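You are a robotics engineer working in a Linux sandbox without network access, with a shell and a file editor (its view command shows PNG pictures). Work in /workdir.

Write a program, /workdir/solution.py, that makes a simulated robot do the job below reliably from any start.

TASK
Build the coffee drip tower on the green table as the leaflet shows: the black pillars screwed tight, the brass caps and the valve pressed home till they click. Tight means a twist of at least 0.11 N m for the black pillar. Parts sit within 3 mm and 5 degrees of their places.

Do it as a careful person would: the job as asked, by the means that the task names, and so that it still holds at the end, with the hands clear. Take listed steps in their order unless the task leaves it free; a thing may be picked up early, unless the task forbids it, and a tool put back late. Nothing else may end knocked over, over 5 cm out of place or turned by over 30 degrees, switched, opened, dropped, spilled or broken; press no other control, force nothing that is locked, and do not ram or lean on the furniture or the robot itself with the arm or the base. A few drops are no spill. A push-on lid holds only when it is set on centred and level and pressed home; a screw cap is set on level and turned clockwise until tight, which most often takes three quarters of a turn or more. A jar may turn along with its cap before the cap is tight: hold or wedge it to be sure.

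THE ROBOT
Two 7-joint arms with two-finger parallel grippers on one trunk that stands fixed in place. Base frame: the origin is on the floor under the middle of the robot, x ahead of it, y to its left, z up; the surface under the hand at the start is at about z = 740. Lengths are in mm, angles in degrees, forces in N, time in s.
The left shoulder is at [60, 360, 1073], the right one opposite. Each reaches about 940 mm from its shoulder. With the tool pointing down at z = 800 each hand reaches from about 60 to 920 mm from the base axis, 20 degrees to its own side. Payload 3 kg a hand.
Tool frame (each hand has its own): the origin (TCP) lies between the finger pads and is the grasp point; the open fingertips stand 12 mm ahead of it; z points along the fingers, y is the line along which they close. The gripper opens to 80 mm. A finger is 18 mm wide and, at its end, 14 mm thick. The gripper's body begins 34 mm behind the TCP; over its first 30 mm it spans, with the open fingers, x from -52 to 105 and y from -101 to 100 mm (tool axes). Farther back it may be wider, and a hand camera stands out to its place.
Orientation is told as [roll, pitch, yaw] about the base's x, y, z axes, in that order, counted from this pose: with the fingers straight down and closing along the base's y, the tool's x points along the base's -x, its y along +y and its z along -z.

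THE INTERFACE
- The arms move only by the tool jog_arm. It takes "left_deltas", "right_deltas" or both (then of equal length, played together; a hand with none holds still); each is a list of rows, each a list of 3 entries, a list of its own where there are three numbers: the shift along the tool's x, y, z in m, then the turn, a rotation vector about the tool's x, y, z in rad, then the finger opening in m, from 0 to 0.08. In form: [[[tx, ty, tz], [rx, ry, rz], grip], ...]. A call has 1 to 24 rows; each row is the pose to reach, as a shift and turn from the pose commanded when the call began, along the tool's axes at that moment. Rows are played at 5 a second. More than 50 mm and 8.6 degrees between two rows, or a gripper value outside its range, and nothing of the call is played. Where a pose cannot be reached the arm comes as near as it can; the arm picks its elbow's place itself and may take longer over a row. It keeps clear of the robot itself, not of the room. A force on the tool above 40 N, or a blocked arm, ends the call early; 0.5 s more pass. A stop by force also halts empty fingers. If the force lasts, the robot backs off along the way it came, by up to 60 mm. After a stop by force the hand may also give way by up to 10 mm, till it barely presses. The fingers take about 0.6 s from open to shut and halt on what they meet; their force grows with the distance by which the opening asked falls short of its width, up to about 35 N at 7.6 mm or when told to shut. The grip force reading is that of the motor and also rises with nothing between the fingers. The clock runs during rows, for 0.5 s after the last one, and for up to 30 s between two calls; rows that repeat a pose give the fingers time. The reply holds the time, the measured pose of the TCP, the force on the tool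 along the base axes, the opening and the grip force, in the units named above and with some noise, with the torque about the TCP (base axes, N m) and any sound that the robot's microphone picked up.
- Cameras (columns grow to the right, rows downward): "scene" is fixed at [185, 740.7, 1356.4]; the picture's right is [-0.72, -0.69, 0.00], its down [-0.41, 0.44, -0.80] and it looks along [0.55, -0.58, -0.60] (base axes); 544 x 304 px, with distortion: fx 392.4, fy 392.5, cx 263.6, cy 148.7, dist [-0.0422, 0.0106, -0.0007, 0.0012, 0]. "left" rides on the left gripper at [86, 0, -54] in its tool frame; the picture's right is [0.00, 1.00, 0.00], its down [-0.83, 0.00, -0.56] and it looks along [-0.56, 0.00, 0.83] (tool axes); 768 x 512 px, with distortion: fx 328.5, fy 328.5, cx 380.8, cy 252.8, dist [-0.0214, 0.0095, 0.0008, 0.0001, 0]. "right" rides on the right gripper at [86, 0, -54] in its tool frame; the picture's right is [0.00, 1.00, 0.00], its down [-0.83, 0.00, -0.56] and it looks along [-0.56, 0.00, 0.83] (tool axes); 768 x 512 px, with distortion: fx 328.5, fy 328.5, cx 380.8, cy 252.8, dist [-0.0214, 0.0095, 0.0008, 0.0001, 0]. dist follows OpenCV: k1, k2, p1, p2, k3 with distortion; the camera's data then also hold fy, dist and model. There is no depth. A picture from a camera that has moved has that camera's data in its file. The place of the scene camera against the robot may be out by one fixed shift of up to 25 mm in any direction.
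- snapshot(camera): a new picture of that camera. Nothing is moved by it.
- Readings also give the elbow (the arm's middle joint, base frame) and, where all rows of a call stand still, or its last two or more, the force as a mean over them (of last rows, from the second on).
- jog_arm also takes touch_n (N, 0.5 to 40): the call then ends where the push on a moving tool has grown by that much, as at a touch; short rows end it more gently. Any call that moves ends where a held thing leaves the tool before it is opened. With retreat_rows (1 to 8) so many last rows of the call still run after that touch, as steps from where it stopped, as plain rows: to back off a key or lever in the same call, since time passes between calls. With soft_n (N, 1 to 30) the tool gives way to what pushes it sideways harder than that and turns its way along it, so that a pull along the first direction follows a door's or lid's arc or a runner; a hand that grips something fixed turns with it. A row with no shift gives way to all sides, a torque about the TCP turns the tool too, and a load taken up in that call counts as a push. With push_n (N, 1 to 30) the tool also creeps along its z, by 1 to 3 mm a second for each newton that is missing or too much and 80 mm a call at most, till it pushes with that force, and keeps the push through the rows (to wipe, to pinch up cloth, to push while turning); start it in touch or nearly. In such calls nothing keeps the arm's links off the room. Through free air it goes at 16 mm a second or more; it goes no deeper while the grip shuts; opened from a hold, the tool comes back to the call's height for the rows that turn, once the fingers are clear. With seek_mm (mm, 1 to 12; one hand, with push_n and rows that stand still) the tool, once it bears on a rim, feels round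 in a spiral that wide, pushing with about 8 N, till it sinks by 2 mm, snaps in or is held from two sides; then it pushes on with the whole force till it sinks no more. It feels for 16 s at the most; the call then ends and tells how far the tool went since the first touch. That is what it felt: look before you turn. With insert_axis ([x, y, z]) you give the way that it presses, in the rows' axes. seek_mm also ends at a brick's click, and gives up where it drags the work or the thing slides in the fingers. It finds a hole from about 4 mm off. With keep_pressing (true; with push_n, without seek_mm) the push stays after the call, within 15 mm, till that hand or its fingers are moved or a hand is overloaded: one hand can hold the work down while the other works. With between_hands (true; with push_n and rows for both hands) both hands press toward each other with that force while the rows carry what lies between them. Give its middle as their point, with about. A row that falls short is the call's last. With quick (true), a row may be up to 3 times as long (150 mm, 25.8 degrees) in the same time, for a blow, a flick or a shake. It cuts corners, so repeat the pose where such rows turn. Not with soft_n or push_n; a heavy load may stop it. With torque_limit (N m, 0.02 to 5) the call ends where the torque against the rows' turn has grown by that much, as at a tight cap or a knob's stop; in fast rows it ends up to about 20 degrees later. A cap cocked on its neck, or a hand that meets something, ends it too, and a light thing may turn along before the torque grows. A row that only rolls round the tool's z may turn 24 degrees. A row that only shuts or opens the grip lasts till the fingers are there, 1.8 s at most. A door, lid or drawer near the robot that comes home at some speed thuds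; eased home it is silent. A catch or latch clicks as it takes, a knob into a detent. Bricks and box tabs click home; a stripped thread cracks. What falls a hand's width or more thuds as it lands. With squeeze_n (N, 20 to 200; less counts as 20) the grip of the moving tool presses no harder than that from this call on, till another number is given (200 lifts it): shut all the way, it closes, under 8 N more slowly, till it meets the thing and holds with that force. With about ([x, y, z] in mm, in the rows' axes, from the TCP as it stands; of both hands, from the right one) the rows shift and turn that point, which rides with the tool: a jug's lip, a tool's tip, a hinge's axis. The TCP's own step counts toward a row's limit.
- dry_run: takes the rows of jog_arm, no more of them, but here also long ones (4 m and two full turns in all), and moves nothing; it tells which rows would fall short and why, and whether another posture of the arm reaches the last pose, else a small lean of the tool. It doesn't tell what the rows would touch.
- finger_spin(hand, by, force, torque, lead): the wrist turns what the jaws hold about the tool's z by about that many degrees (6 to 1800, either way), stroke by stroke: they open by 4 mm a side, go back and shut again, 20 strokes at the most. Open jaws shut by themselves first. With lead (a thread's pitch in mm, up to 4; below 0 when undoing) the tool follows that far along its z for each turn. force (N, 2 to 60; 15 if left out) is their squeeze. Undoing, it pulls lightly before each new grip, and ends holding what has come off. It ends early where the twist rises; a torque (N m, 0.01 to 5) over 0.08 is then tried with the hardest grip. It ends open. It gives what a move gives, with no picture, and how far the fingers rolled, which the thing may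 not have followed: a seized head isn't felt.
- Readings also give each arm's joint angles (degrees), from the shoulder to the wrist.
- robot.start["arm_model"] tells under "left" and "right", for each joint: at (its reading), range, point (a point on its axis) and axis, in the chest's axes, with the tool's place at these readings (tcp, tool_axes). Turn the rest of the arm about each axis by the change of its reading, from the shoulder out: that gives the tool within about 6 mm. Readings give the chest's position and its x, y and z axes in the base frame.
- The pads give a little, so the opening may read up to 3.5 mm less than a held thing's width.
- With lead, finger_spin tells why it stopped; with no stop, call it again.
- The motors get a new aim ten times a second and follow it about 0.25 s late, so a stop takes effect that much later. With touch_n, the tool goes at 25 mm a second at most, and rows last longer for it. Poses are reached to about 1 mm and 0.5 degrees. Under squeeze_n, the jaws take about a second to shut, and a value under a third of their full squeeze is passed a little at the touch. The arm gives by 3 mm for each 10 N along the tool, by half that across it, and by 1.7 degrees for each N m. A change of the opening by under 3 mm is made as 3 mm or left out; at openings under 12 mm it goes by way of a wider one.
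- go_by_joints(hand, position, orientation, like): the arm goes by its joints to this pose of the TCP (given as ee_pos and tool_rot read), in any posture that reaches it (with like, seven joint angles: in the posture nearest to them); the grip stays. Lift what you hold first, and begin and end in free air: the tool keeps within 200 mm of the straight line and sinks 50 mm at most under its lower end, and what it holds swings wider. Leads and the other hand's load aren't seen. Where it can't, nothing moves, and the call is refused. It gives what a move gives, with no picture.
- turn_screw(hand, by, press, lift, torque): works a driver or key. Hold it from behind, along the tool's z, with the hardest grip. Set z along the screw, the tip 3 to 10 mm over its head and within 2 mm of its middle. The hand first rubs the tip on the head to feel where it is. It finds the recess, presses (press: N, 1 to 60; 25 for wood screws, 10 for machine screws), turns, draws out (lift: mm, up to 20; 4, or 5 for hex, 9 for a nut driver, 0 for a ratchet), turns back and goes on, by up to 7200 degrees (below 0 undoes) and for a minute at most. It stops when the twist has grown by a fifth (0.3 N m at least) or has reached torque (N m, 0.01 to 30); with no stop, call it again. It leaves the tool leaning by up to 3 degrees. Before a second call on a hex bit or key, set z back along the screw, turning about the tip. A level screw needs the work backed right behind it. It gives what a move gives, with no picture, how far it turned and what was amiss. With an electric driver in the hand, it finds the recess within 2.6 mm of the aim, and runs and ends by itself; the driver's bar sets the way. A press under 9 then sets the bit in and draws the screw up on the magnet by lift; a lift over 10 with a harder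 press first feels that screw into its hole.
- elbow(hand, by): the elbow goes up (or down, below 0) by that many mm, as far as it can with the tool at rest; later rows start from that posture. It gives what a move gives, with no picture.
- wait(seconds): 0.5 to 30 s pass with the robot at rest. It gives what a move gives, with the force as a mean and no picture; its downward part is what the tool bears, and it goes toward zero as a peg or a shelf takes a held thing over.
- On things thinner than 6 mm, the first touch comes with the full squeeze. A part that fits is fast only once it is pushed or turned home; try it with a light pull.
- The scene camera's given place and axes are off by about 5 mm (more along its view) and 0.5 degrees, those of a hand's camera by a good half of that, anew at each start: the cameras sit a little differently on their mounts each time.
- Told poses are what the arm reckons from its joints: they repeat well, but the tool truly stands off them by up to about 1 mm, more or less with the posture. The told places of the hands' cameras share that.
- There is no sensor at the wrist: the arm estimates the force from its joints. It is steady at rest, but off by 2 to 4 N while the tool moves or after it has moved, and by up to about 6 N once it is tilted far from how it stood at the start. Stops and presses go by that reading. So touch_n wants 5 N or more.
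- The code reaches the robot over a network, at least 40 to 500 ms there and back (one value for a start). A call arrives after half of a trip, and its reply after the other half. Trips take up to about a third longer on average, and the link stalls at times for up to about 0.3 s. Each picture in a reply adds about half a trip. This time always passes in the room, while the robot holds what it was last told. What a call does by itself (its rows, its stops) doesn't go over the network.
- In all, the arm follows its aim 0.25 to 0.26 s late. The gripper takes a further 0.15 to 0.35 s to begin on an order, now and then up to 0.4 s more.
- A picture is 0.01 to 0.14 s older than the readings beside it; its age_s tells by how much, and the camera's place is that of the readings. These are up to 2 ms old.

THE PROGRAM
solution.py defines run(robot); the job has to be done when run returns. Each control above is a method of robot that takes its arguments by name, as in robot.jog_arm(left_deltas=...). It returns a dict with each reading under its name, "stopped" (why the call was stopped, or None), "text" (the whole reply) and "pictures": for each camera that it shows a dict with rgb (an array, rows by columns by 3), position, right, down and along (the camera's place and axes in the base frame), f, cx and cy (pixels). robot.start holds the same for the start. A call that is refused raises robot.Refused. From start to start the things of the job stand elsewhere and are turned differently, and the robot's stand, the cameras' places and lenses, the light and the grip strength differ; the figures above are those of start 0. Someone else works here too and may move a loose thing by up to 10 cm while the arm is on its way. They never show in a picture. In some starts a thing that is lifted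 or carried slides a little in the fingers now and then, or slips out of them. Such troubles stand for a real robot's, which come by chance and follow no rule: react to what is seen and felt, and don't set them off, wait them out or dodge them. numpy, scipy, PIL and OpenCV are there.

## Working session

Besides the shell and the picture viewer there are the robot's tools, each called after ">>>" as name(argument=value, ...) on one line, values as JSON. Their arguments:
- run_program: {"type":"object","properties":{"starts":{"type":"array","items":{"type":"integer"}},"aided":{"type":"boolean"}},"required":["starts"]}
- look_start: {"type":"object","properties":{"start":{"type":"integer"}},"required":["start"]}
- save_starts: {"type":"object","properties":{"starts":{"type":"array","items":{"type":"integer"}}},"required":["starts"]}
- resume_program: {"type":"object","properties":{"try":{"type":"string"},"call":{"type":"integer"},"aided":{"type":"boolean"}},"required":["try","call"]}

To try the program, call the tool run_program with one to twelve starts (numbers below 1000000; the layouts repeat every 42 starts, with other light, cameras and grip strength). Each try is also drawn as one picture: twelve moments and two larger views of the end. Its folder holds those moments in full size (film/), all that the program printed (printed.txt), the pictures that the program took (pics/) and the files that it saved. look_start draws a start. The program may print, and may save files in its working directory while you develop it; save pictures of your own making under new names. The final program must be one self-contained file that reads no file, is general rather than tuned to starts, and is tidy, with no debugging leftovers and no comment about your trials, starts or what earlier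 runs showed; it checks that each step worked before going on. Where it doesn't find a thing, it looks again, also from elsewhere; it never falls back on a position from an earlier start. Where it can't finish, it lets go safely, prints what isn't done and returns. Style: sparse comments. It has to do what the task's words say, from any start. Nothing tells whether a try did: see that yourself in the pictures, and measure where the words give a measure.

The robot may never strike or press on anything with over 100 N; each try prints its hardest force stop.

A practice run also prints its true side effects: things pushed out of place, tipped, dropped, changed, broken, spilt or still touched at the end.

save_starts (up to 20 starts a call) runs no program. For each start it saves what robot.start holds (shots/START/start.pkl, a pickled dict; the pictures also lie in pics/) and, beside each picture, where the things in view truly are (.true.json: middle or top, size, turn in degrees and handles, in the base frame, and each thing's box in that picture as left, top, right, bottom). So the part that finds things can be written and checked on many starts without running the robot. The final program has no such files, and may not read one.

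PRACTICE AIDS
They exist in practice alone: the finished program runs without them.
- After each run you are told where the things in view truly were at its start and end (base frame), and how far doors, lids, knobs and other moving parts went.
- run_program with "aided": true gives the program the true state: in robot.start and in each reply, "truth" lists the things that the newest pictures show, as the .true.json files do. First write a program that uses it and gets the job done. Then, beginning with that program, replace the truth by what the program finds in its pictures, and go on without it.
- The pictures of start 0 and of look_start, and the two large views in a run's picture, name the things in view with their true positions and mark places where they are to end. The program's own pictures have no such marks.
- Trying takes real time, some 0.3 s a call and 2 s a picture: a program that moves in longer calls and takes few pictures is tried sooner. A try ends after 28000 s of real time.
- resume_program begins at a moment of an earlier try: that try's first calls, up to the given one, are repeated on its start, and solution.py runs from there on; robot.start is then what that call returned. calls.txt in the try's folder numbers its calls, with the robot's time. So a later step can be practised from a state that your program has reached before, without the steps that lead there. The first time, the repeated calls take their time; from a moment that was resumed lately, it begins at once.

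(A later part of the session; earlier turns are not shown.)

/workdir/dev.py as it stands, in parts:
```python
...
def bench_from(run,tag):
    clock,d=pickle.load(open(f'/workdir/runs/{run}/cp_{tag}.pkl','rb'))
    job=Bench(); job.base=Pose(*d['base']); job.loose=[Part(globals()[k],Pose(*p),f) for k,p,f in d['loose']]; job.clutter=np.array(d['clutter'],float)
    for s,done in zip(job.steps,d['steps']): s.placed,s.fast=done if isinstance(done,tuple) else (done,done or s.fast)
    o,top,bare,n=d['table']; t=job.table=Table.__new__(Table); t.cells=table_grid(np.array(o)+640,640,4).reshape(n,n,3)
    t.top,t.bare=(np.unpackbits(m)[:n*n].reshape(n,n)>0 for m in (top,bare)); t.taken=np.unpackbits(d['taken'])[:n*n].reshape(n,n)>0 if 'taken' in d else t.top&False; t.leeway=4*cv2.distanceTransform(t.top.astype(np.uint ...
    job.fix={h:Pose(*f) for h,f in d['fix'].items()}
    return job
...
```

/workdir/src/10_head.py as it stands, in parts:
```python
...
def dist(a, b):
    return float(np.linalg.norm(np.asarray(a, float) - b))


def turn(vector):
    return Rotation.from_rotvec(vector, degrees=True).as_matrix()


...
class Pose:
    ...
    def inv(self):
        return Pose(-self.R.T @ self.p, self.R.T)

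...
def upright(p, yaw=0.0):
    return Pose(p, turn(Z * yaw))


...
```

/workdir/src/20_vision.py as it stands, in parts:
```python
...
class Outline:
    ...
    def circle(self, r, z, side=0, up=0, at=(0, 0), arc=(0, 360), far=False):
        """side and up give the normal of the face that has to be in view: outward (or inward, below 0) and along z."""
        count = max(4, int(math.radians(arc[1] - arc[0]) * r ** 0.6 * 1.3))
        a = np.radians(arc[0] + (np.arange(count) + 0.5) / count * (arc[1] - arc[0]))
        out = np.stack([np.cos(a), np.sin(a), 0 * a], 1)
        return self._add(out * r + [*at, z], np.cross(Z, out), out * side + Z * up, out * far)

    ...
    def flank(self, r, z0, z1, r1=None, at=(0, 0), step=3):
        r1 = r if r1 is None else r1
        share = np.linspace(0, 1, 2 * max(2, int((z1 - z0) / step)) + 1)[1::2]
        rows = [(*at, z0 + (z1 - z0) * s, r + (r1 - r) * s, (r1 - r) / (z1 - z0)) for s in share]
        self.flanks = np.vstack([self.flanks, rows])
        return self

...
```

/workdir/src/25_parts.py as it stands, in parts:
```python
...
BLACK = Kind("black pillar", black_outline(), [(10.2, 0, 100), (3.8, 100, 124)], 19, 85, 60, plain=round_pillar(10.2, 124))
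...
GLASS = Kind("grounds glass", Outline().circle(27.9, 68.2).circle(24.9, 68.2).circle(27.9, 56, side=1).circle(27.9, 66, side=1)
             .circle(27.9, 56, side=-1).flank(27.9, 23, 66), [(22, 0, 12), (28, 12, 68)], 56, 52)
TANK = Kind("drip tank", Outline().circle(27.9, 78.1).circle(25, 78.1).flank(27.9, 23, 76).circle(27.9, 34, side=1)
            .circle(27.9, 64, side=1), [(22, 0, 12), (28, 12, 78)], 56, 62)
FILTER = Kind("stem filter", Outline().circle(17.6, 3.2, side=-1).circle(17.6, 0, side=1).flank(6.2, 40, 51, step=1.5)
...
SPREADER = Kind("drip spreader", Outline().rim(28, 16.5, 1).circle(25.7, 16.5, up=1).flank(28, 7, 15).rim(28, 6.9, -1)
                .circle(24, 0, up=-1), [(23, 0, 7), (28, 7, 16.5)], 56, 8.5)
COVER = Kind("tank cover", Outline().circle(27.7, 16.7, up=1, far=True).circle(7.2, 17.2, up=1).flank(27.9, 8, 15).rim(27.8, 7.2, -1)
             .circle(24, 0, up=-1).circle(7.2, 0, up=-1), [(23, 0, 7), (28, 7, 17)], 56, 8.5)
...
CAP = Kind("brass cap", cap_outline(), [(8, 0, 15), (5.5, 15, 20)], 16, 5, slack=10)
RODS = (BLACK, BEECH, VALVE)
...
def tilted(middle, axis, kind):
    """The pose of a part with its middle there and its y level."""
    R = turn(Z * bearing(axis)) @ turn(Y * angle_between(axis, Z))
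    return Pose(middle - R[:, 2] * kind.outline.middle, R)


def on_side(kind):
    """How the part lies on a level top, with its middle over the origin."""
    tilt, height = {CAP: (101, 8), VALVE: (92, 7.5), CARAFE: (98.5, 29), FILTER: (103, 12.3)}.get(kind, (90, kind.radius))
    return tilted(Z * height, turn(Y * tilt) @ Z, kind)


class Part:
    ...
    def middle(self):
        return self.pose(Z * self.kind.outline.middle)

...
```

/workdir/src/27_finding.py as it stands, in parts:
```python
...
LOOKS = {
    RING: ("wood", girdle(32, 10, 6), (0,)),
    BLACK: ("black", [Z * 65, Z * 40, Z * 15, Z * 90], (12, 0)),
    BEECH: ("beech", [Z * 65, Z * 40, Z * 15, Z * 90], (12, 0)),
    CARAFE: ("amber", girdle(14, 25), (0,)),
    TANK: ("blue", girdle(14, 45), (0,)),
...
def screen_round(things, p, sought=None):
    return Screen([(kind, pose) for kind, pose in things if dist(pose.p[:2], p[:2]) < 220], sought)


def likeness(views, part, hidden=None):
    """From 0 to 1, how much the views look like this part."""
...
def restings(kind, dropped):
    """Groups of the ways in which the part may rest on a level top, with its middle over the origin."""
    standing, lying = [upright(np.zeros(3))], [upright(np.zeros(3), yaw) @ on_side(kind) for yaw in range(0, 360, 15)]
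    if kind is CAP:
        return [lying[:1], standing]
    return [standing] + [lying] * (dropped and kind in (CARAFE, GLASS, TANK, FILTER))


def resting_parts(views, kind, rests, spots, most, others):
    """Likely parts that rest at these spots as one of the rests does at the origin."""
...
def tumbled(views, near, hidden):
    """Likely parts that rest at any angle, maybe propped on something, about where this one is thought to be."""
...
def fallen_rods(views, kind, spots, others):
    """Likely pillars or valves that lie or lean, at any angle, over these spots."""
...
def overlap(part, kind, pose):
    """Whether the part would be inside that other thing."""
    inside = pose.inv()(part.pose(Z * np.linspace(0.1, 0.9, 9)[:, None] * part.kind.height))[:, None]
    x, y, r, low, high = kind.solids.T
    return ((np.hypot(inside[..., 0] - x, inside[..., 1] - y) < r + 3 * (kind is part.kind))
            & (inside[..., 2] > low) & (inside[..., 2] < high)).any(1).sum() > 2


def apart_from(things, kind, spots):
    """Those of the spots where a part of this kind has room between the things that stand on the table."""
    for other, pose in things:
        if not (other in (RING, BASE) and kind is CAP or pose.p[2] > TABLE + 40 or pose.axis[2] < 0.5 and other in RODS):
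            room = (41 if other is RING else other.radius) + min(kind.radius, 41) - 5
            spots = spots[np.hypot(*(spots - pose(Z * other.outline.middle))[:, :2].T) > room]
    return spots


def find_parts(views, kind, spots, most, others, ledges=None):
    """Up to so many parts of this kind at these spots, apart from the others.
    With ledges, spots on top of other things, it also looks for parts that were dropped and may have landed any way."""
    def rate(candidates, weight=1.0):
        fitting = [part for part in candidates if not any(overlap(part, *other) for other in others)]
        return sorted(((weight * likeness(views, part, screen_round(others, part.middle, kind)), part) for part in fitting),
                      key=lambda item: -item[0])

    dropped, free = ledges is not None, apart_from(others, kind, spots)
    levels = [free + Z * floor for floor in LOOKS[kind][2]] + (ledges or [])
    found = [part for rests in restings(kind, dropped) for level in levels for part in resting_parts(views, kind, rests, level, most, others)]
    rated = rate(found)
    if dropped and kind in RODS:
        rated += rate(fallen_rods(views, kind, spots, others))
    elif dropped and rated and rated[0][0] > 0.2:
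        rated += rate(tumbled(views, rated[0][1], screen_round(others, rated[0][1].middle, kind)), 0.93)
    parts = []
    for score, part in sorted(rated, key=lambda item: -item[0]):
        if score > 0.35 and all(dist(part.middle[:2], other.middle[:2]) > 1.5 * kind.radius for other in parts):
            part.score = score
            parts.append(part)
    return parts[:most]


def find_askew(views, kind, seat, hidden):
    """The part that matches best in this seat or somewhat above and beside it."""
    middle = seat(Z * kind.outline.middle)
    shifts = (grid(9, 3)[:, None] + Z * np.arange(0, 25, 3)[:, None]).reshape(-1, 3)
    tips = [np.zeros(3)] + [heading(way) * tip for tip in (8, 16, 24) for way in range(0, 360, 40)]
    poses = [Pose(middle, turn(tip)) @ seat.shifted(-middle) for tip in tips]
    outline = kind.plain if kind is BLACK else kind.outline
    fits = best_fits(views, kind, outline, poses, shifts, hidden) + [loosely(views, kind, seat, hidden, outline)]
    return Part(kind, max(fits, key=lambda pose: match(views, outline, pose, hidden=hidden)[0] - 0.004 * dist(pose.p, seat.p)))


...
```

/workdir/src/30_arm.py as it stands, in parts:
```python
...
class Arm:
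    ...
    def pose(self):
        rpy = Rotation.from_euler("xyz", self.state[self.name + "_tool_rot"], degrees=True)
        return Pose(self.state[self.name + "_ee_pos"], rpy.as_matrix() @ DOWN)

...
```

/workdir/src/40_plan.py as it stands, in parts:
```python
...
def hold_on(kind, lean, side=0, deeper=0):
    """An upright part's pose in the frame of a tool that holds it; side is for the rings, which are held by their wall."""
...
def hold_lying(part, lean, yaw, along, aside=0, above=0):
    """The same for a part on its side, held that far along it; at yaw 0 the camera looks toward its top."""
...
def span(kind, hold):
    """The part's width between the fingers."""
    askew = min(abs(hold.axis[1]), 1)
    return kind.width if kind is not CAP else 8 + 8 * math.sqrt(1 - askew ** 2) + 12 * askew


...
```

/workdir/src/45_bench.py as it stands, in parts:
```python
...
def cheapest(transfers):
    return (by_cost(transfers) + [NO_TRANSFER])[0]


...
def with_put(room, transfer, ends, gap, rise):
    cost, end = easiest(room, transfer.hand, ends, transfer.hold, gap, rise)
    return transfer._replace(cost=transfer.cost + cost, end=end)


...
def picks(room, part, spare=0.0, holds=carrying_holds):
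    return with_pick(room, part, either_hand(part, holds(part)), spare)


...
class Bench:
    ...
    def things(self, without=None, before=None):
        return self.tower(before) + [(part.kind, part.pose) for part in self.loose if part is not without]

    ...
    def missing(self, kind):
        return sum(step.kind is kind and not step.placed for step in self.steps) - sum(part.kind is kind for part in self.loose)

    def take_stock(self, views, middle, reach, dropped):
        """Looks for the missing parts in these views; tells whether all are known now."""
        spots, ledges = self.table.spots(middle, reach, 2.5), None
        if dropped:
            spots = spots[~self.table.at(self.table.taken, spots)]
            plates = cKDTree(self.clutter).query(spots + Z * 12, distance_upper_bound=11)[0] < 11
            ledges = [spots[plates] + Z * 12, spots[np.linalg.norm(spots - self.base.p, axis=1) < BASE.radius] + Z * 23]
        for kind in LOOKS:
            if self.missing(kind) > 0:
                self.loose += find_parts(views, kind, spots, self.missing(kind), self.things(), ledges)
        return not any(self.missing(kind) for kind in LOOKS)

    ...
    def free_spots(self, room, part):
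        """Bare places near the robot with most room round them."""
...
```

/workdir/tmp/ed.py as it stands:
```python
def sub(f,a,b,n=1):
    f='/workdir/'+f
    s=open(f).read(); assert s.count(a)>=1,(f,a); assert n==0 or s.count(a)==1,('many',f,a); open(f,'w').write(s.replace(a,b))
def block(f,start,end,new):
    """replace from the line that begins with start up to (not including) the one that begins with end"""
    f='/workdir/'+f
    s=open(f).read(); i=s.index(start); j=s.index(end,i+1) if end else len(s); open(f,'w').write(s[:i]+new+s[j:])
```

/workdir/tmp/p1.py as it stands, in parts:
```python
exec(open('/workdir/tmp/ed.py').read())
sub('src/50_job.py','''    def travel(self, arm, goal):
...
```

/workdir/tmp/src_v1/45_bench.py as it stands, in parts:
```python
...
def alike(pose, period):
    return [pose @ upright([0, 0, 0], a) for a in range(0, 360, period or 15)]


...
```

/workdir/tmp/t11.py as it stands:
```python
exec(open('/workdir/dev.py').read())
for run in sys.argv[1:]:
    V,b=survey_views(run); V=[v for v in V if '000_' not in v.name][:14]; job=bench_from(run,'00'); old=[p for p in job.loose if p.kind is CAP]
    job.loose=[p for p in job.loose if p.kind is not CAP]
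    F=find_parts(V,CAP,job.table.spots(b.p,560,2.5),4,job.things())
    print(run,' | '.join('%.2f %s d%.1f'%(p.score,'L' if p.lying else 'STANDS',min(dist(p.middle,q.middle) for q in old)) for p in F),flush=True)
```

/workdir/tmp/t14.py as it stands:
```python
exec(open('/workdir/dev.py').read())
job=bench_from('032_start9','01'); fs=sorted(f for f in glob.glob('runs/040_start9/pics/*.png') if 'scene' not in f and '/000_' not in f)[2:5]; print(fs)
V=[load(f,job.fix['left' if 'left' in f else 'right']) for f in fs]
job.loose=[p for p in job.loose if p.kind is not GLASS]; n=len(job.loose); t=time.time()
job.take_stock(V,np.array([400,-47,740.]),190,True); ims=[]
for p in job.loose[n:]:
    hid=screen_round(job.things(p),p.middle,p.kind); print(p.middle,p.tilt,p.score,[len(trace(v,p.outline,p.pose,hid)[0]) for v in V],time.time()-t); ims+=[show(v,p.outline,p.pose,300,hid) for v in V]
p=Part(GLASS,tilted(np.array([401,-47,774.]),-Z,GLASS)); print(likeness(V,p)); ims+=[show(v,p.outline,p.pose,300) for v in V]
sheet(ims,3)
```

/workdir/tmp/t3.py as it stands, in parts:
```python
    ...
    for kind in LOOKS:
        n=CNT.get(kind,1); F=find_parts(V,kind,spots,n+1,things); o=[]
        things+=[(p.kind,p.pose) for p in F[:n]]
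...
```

View /workdir/tmp/m.png

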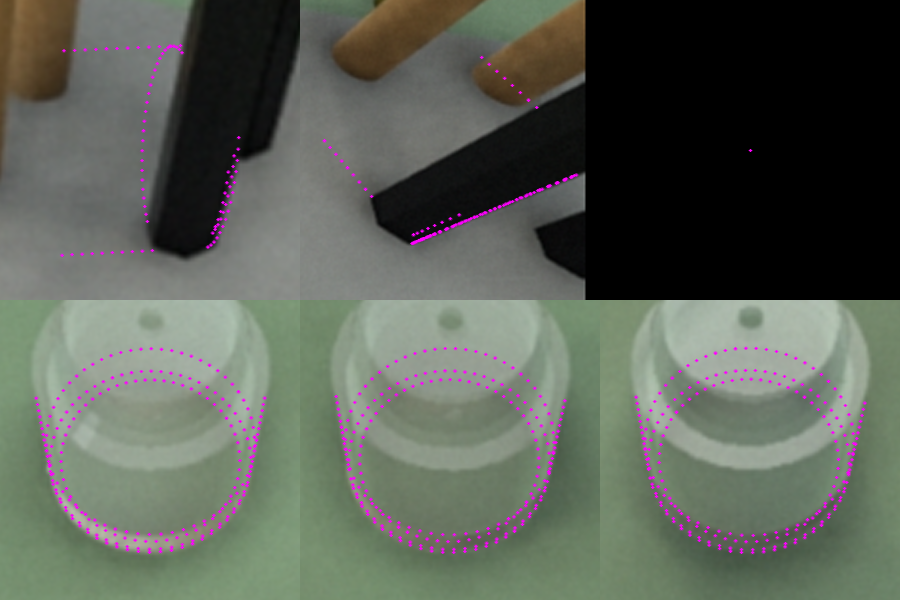

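```bash
cd /workdir && cat > tmp/e.py <<'E'
exec(open('/workdir/tmp/ed.py').read())
f='src/27_finding.py'
sub(f,'''def apart_from(things''','''def pierced(part, points):
    """Whether some of these points on other things would be deep inside the part."""
    inside, (x, y, r, low, high) = part.pose.inv()(points)[:, None], part.kind.solids.T
    deep = (np.hypot(inside[..., 0] - x, inside[..., 1] - y) < r - 5) & (inside[..., 2] > low + 3) & (inside[..., 2] < high - 3)
    return deep.any(1).sum() > 3


def apart_from(things''')
block(f,'def find_parts(','def find_askew','''def find_parts(views, kind, spots, most, others, clutter, ledges=None):
    """Up to so many parts of this kind at these spots, apart from the others.
    With ledges, spots on top of other things, it also looks for parts that were dropped and may have landed any way."""
    def rate(candidates, weight=1.0):
        possible = [part for part in candidates if not pierced(part, solid) and not any(overlap(part, *other) for other in others)]
        return [(weight * likeness(views, part, screen_round(others, part.middle, kind)), part) for part in possible]

    def best(least):
        parts = []
        for score, part in sorted(rated, key=lambda item: -item[0]):
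            if score > least and all(dist(part.middle[:2], other.middle[:2]) > 1.5 * kind.radius for other in parts):
                part.score = score
                parts.append(part)
        return parts

    dropped, free = ledges is not None, apart_from(others, kind, spots)
    solid = np.vstack([clutter] + [pose(other.skin) for other, pose in others])
    levels = [free + Z * floor for floor in LOOKS[kind][2]] + (ledges or [])
    rated = rate([part for rests in restings(kind, dropped) for level in levels
                  for part in resting_parts(views, kind, rests, level, most, others)])
    if dropped and kind in RODS:
        rated += rate(fallen_rods(views, kind, spots, others))
    elif dropped:
        for near in best(0.15)[:most + 1]:
            rated += rate(tumbled(views, near, screen_round(others, near.middle, kind)), 0.93)
    return best(0.35)[:most]


''')
sub('src/45_bench.py','self.missing(kind), self.things(), ledges)','self.missing(kind), self.things(), self.clutter, ledges)')
f='src/25_parts.py'
sub(f,'''.circle(27.9, 56, side=-1).flank(27.9, 23, 66), [(22''','''.circle(27.9, 56, side=-1).flank(27.9, 23, 66).circle(22, 0, up=-1).circle(27.9, 12, up=-1),
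             [(22''')
sub(f,'''.circle(27.9, 64, side=1), [(22''','''.circle(27.9, 64, side=1).circle(22, 0, up=-1).circle(27.9, 12, up=-1), [(22''')
sub('tmp/t3.py','n+1,things)','n+1,things,np.zeros((0,3)))'); sub('tmp/t11.py','4,job.things())','4,job.things(),job.clutter)')
E
python3 tmp/e.py; python3 tmp/t14.py; cat > tmp/t15.py <<'E'
exec(open('/workdir/dev.py').read())
job=bench_from('032_start9','01')
def tryput(part,ends,holds):
    room=job.room(job.things(part)); P=picks(room,part,30,lambda p:holds); best=cheapest(with_put(room,t,ends,span(part.kind,t.hold)+8,50) for t in P); print(part.kind.name,len(P),best.cost)
for part in [p for p in job.loose if p.kind is CAP]:
    F=job.free_spots(job.room(job.things()),part); tryput(part,[e for s in F for e in alike(tilted(s+Z*13,-Z,CAP),0)],[(hold_lying(part,l,y,8),0) for l in (28,-28,35,-35,42,-42) for y in (0,180)])
for part in [p for p in job.loose if p.kind is BLACK]:
    F=job.free_spots(job.room(job.things()),part); tryput(part,[upright(f+Z*4,y)@on_side(BLACK)@upright([0,0,0],a) for f in F[:3] for y in range(0,360,45) for a in range(0,360,30)],[(hold_on(BLACK,l),0) for l in (42,-42,-35,-49,49)])
for part in [p for p in job.loose if p.kind in (COVER,SPREADER)]:
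    k=part.kind; F=job.free_spots(job.room(job.things()),part); tryput(part,[tilted(s+Z*55,turn(Z*y)@turn(Y*125)@Z,k)@upright([0,0,0],a) for s in F[:3] for y in range(0,360,30) for a in (0,180)],[(hold_on(k,l,0,7),0) for l in (42,-42,49,-49,-56)])
E
python3 tmp/t15.py
```

```text
['runs/040_start9/pics/100_right.png', 'runs/040_start9/pics/103_right.png', 'runs/040_start9/pics/105_right.png']
0.3707001077021519
brass cap 1 inf
brass cap 2 inf
brass cap 0 inf
black pillar 5 13.074052584882704
black pillar 1 9.87952600552354
tank cover 2 inf
drip spreader 2 inf
```

View /workdir/tmp/m.png

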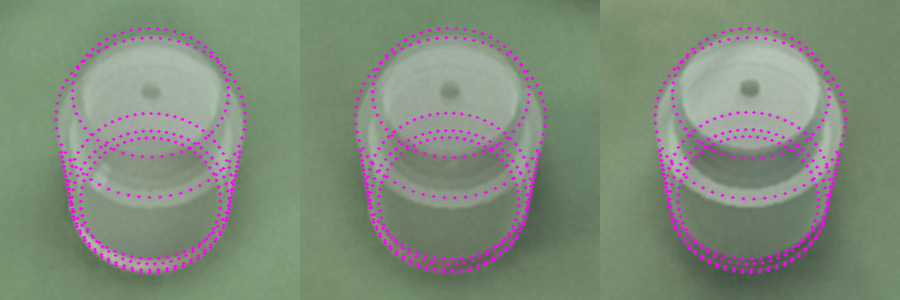

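```bash
cd /workdir && ls && wc -l src/* && cat mk.sh
```

```text
__pycache__
ba.py
bias.py
cp.py
dev.py
exp
lg.sh
lib0.py
mk.sh
mont.py
pics
runs
shots
solution.py
src
start0
sumr.py
tmp
truth.py
vis0.py
  102 src/10_head.py
  290 src/20_vision.py
  149 src/25_parts.py
  395 src/27_finding.py
  113 src/28_reach.py
   86 src/30_arm.py
  115 src/40_plan.py
  274 src/45_bench.py
  436 src/50_job.py
 1960 total
#!/bin/bash
# mk.sh [experiment.py]: build solution.py
cd /workdir; cat src/*.py "$@" > solution.py; python3 -m py_compile solution.py
```

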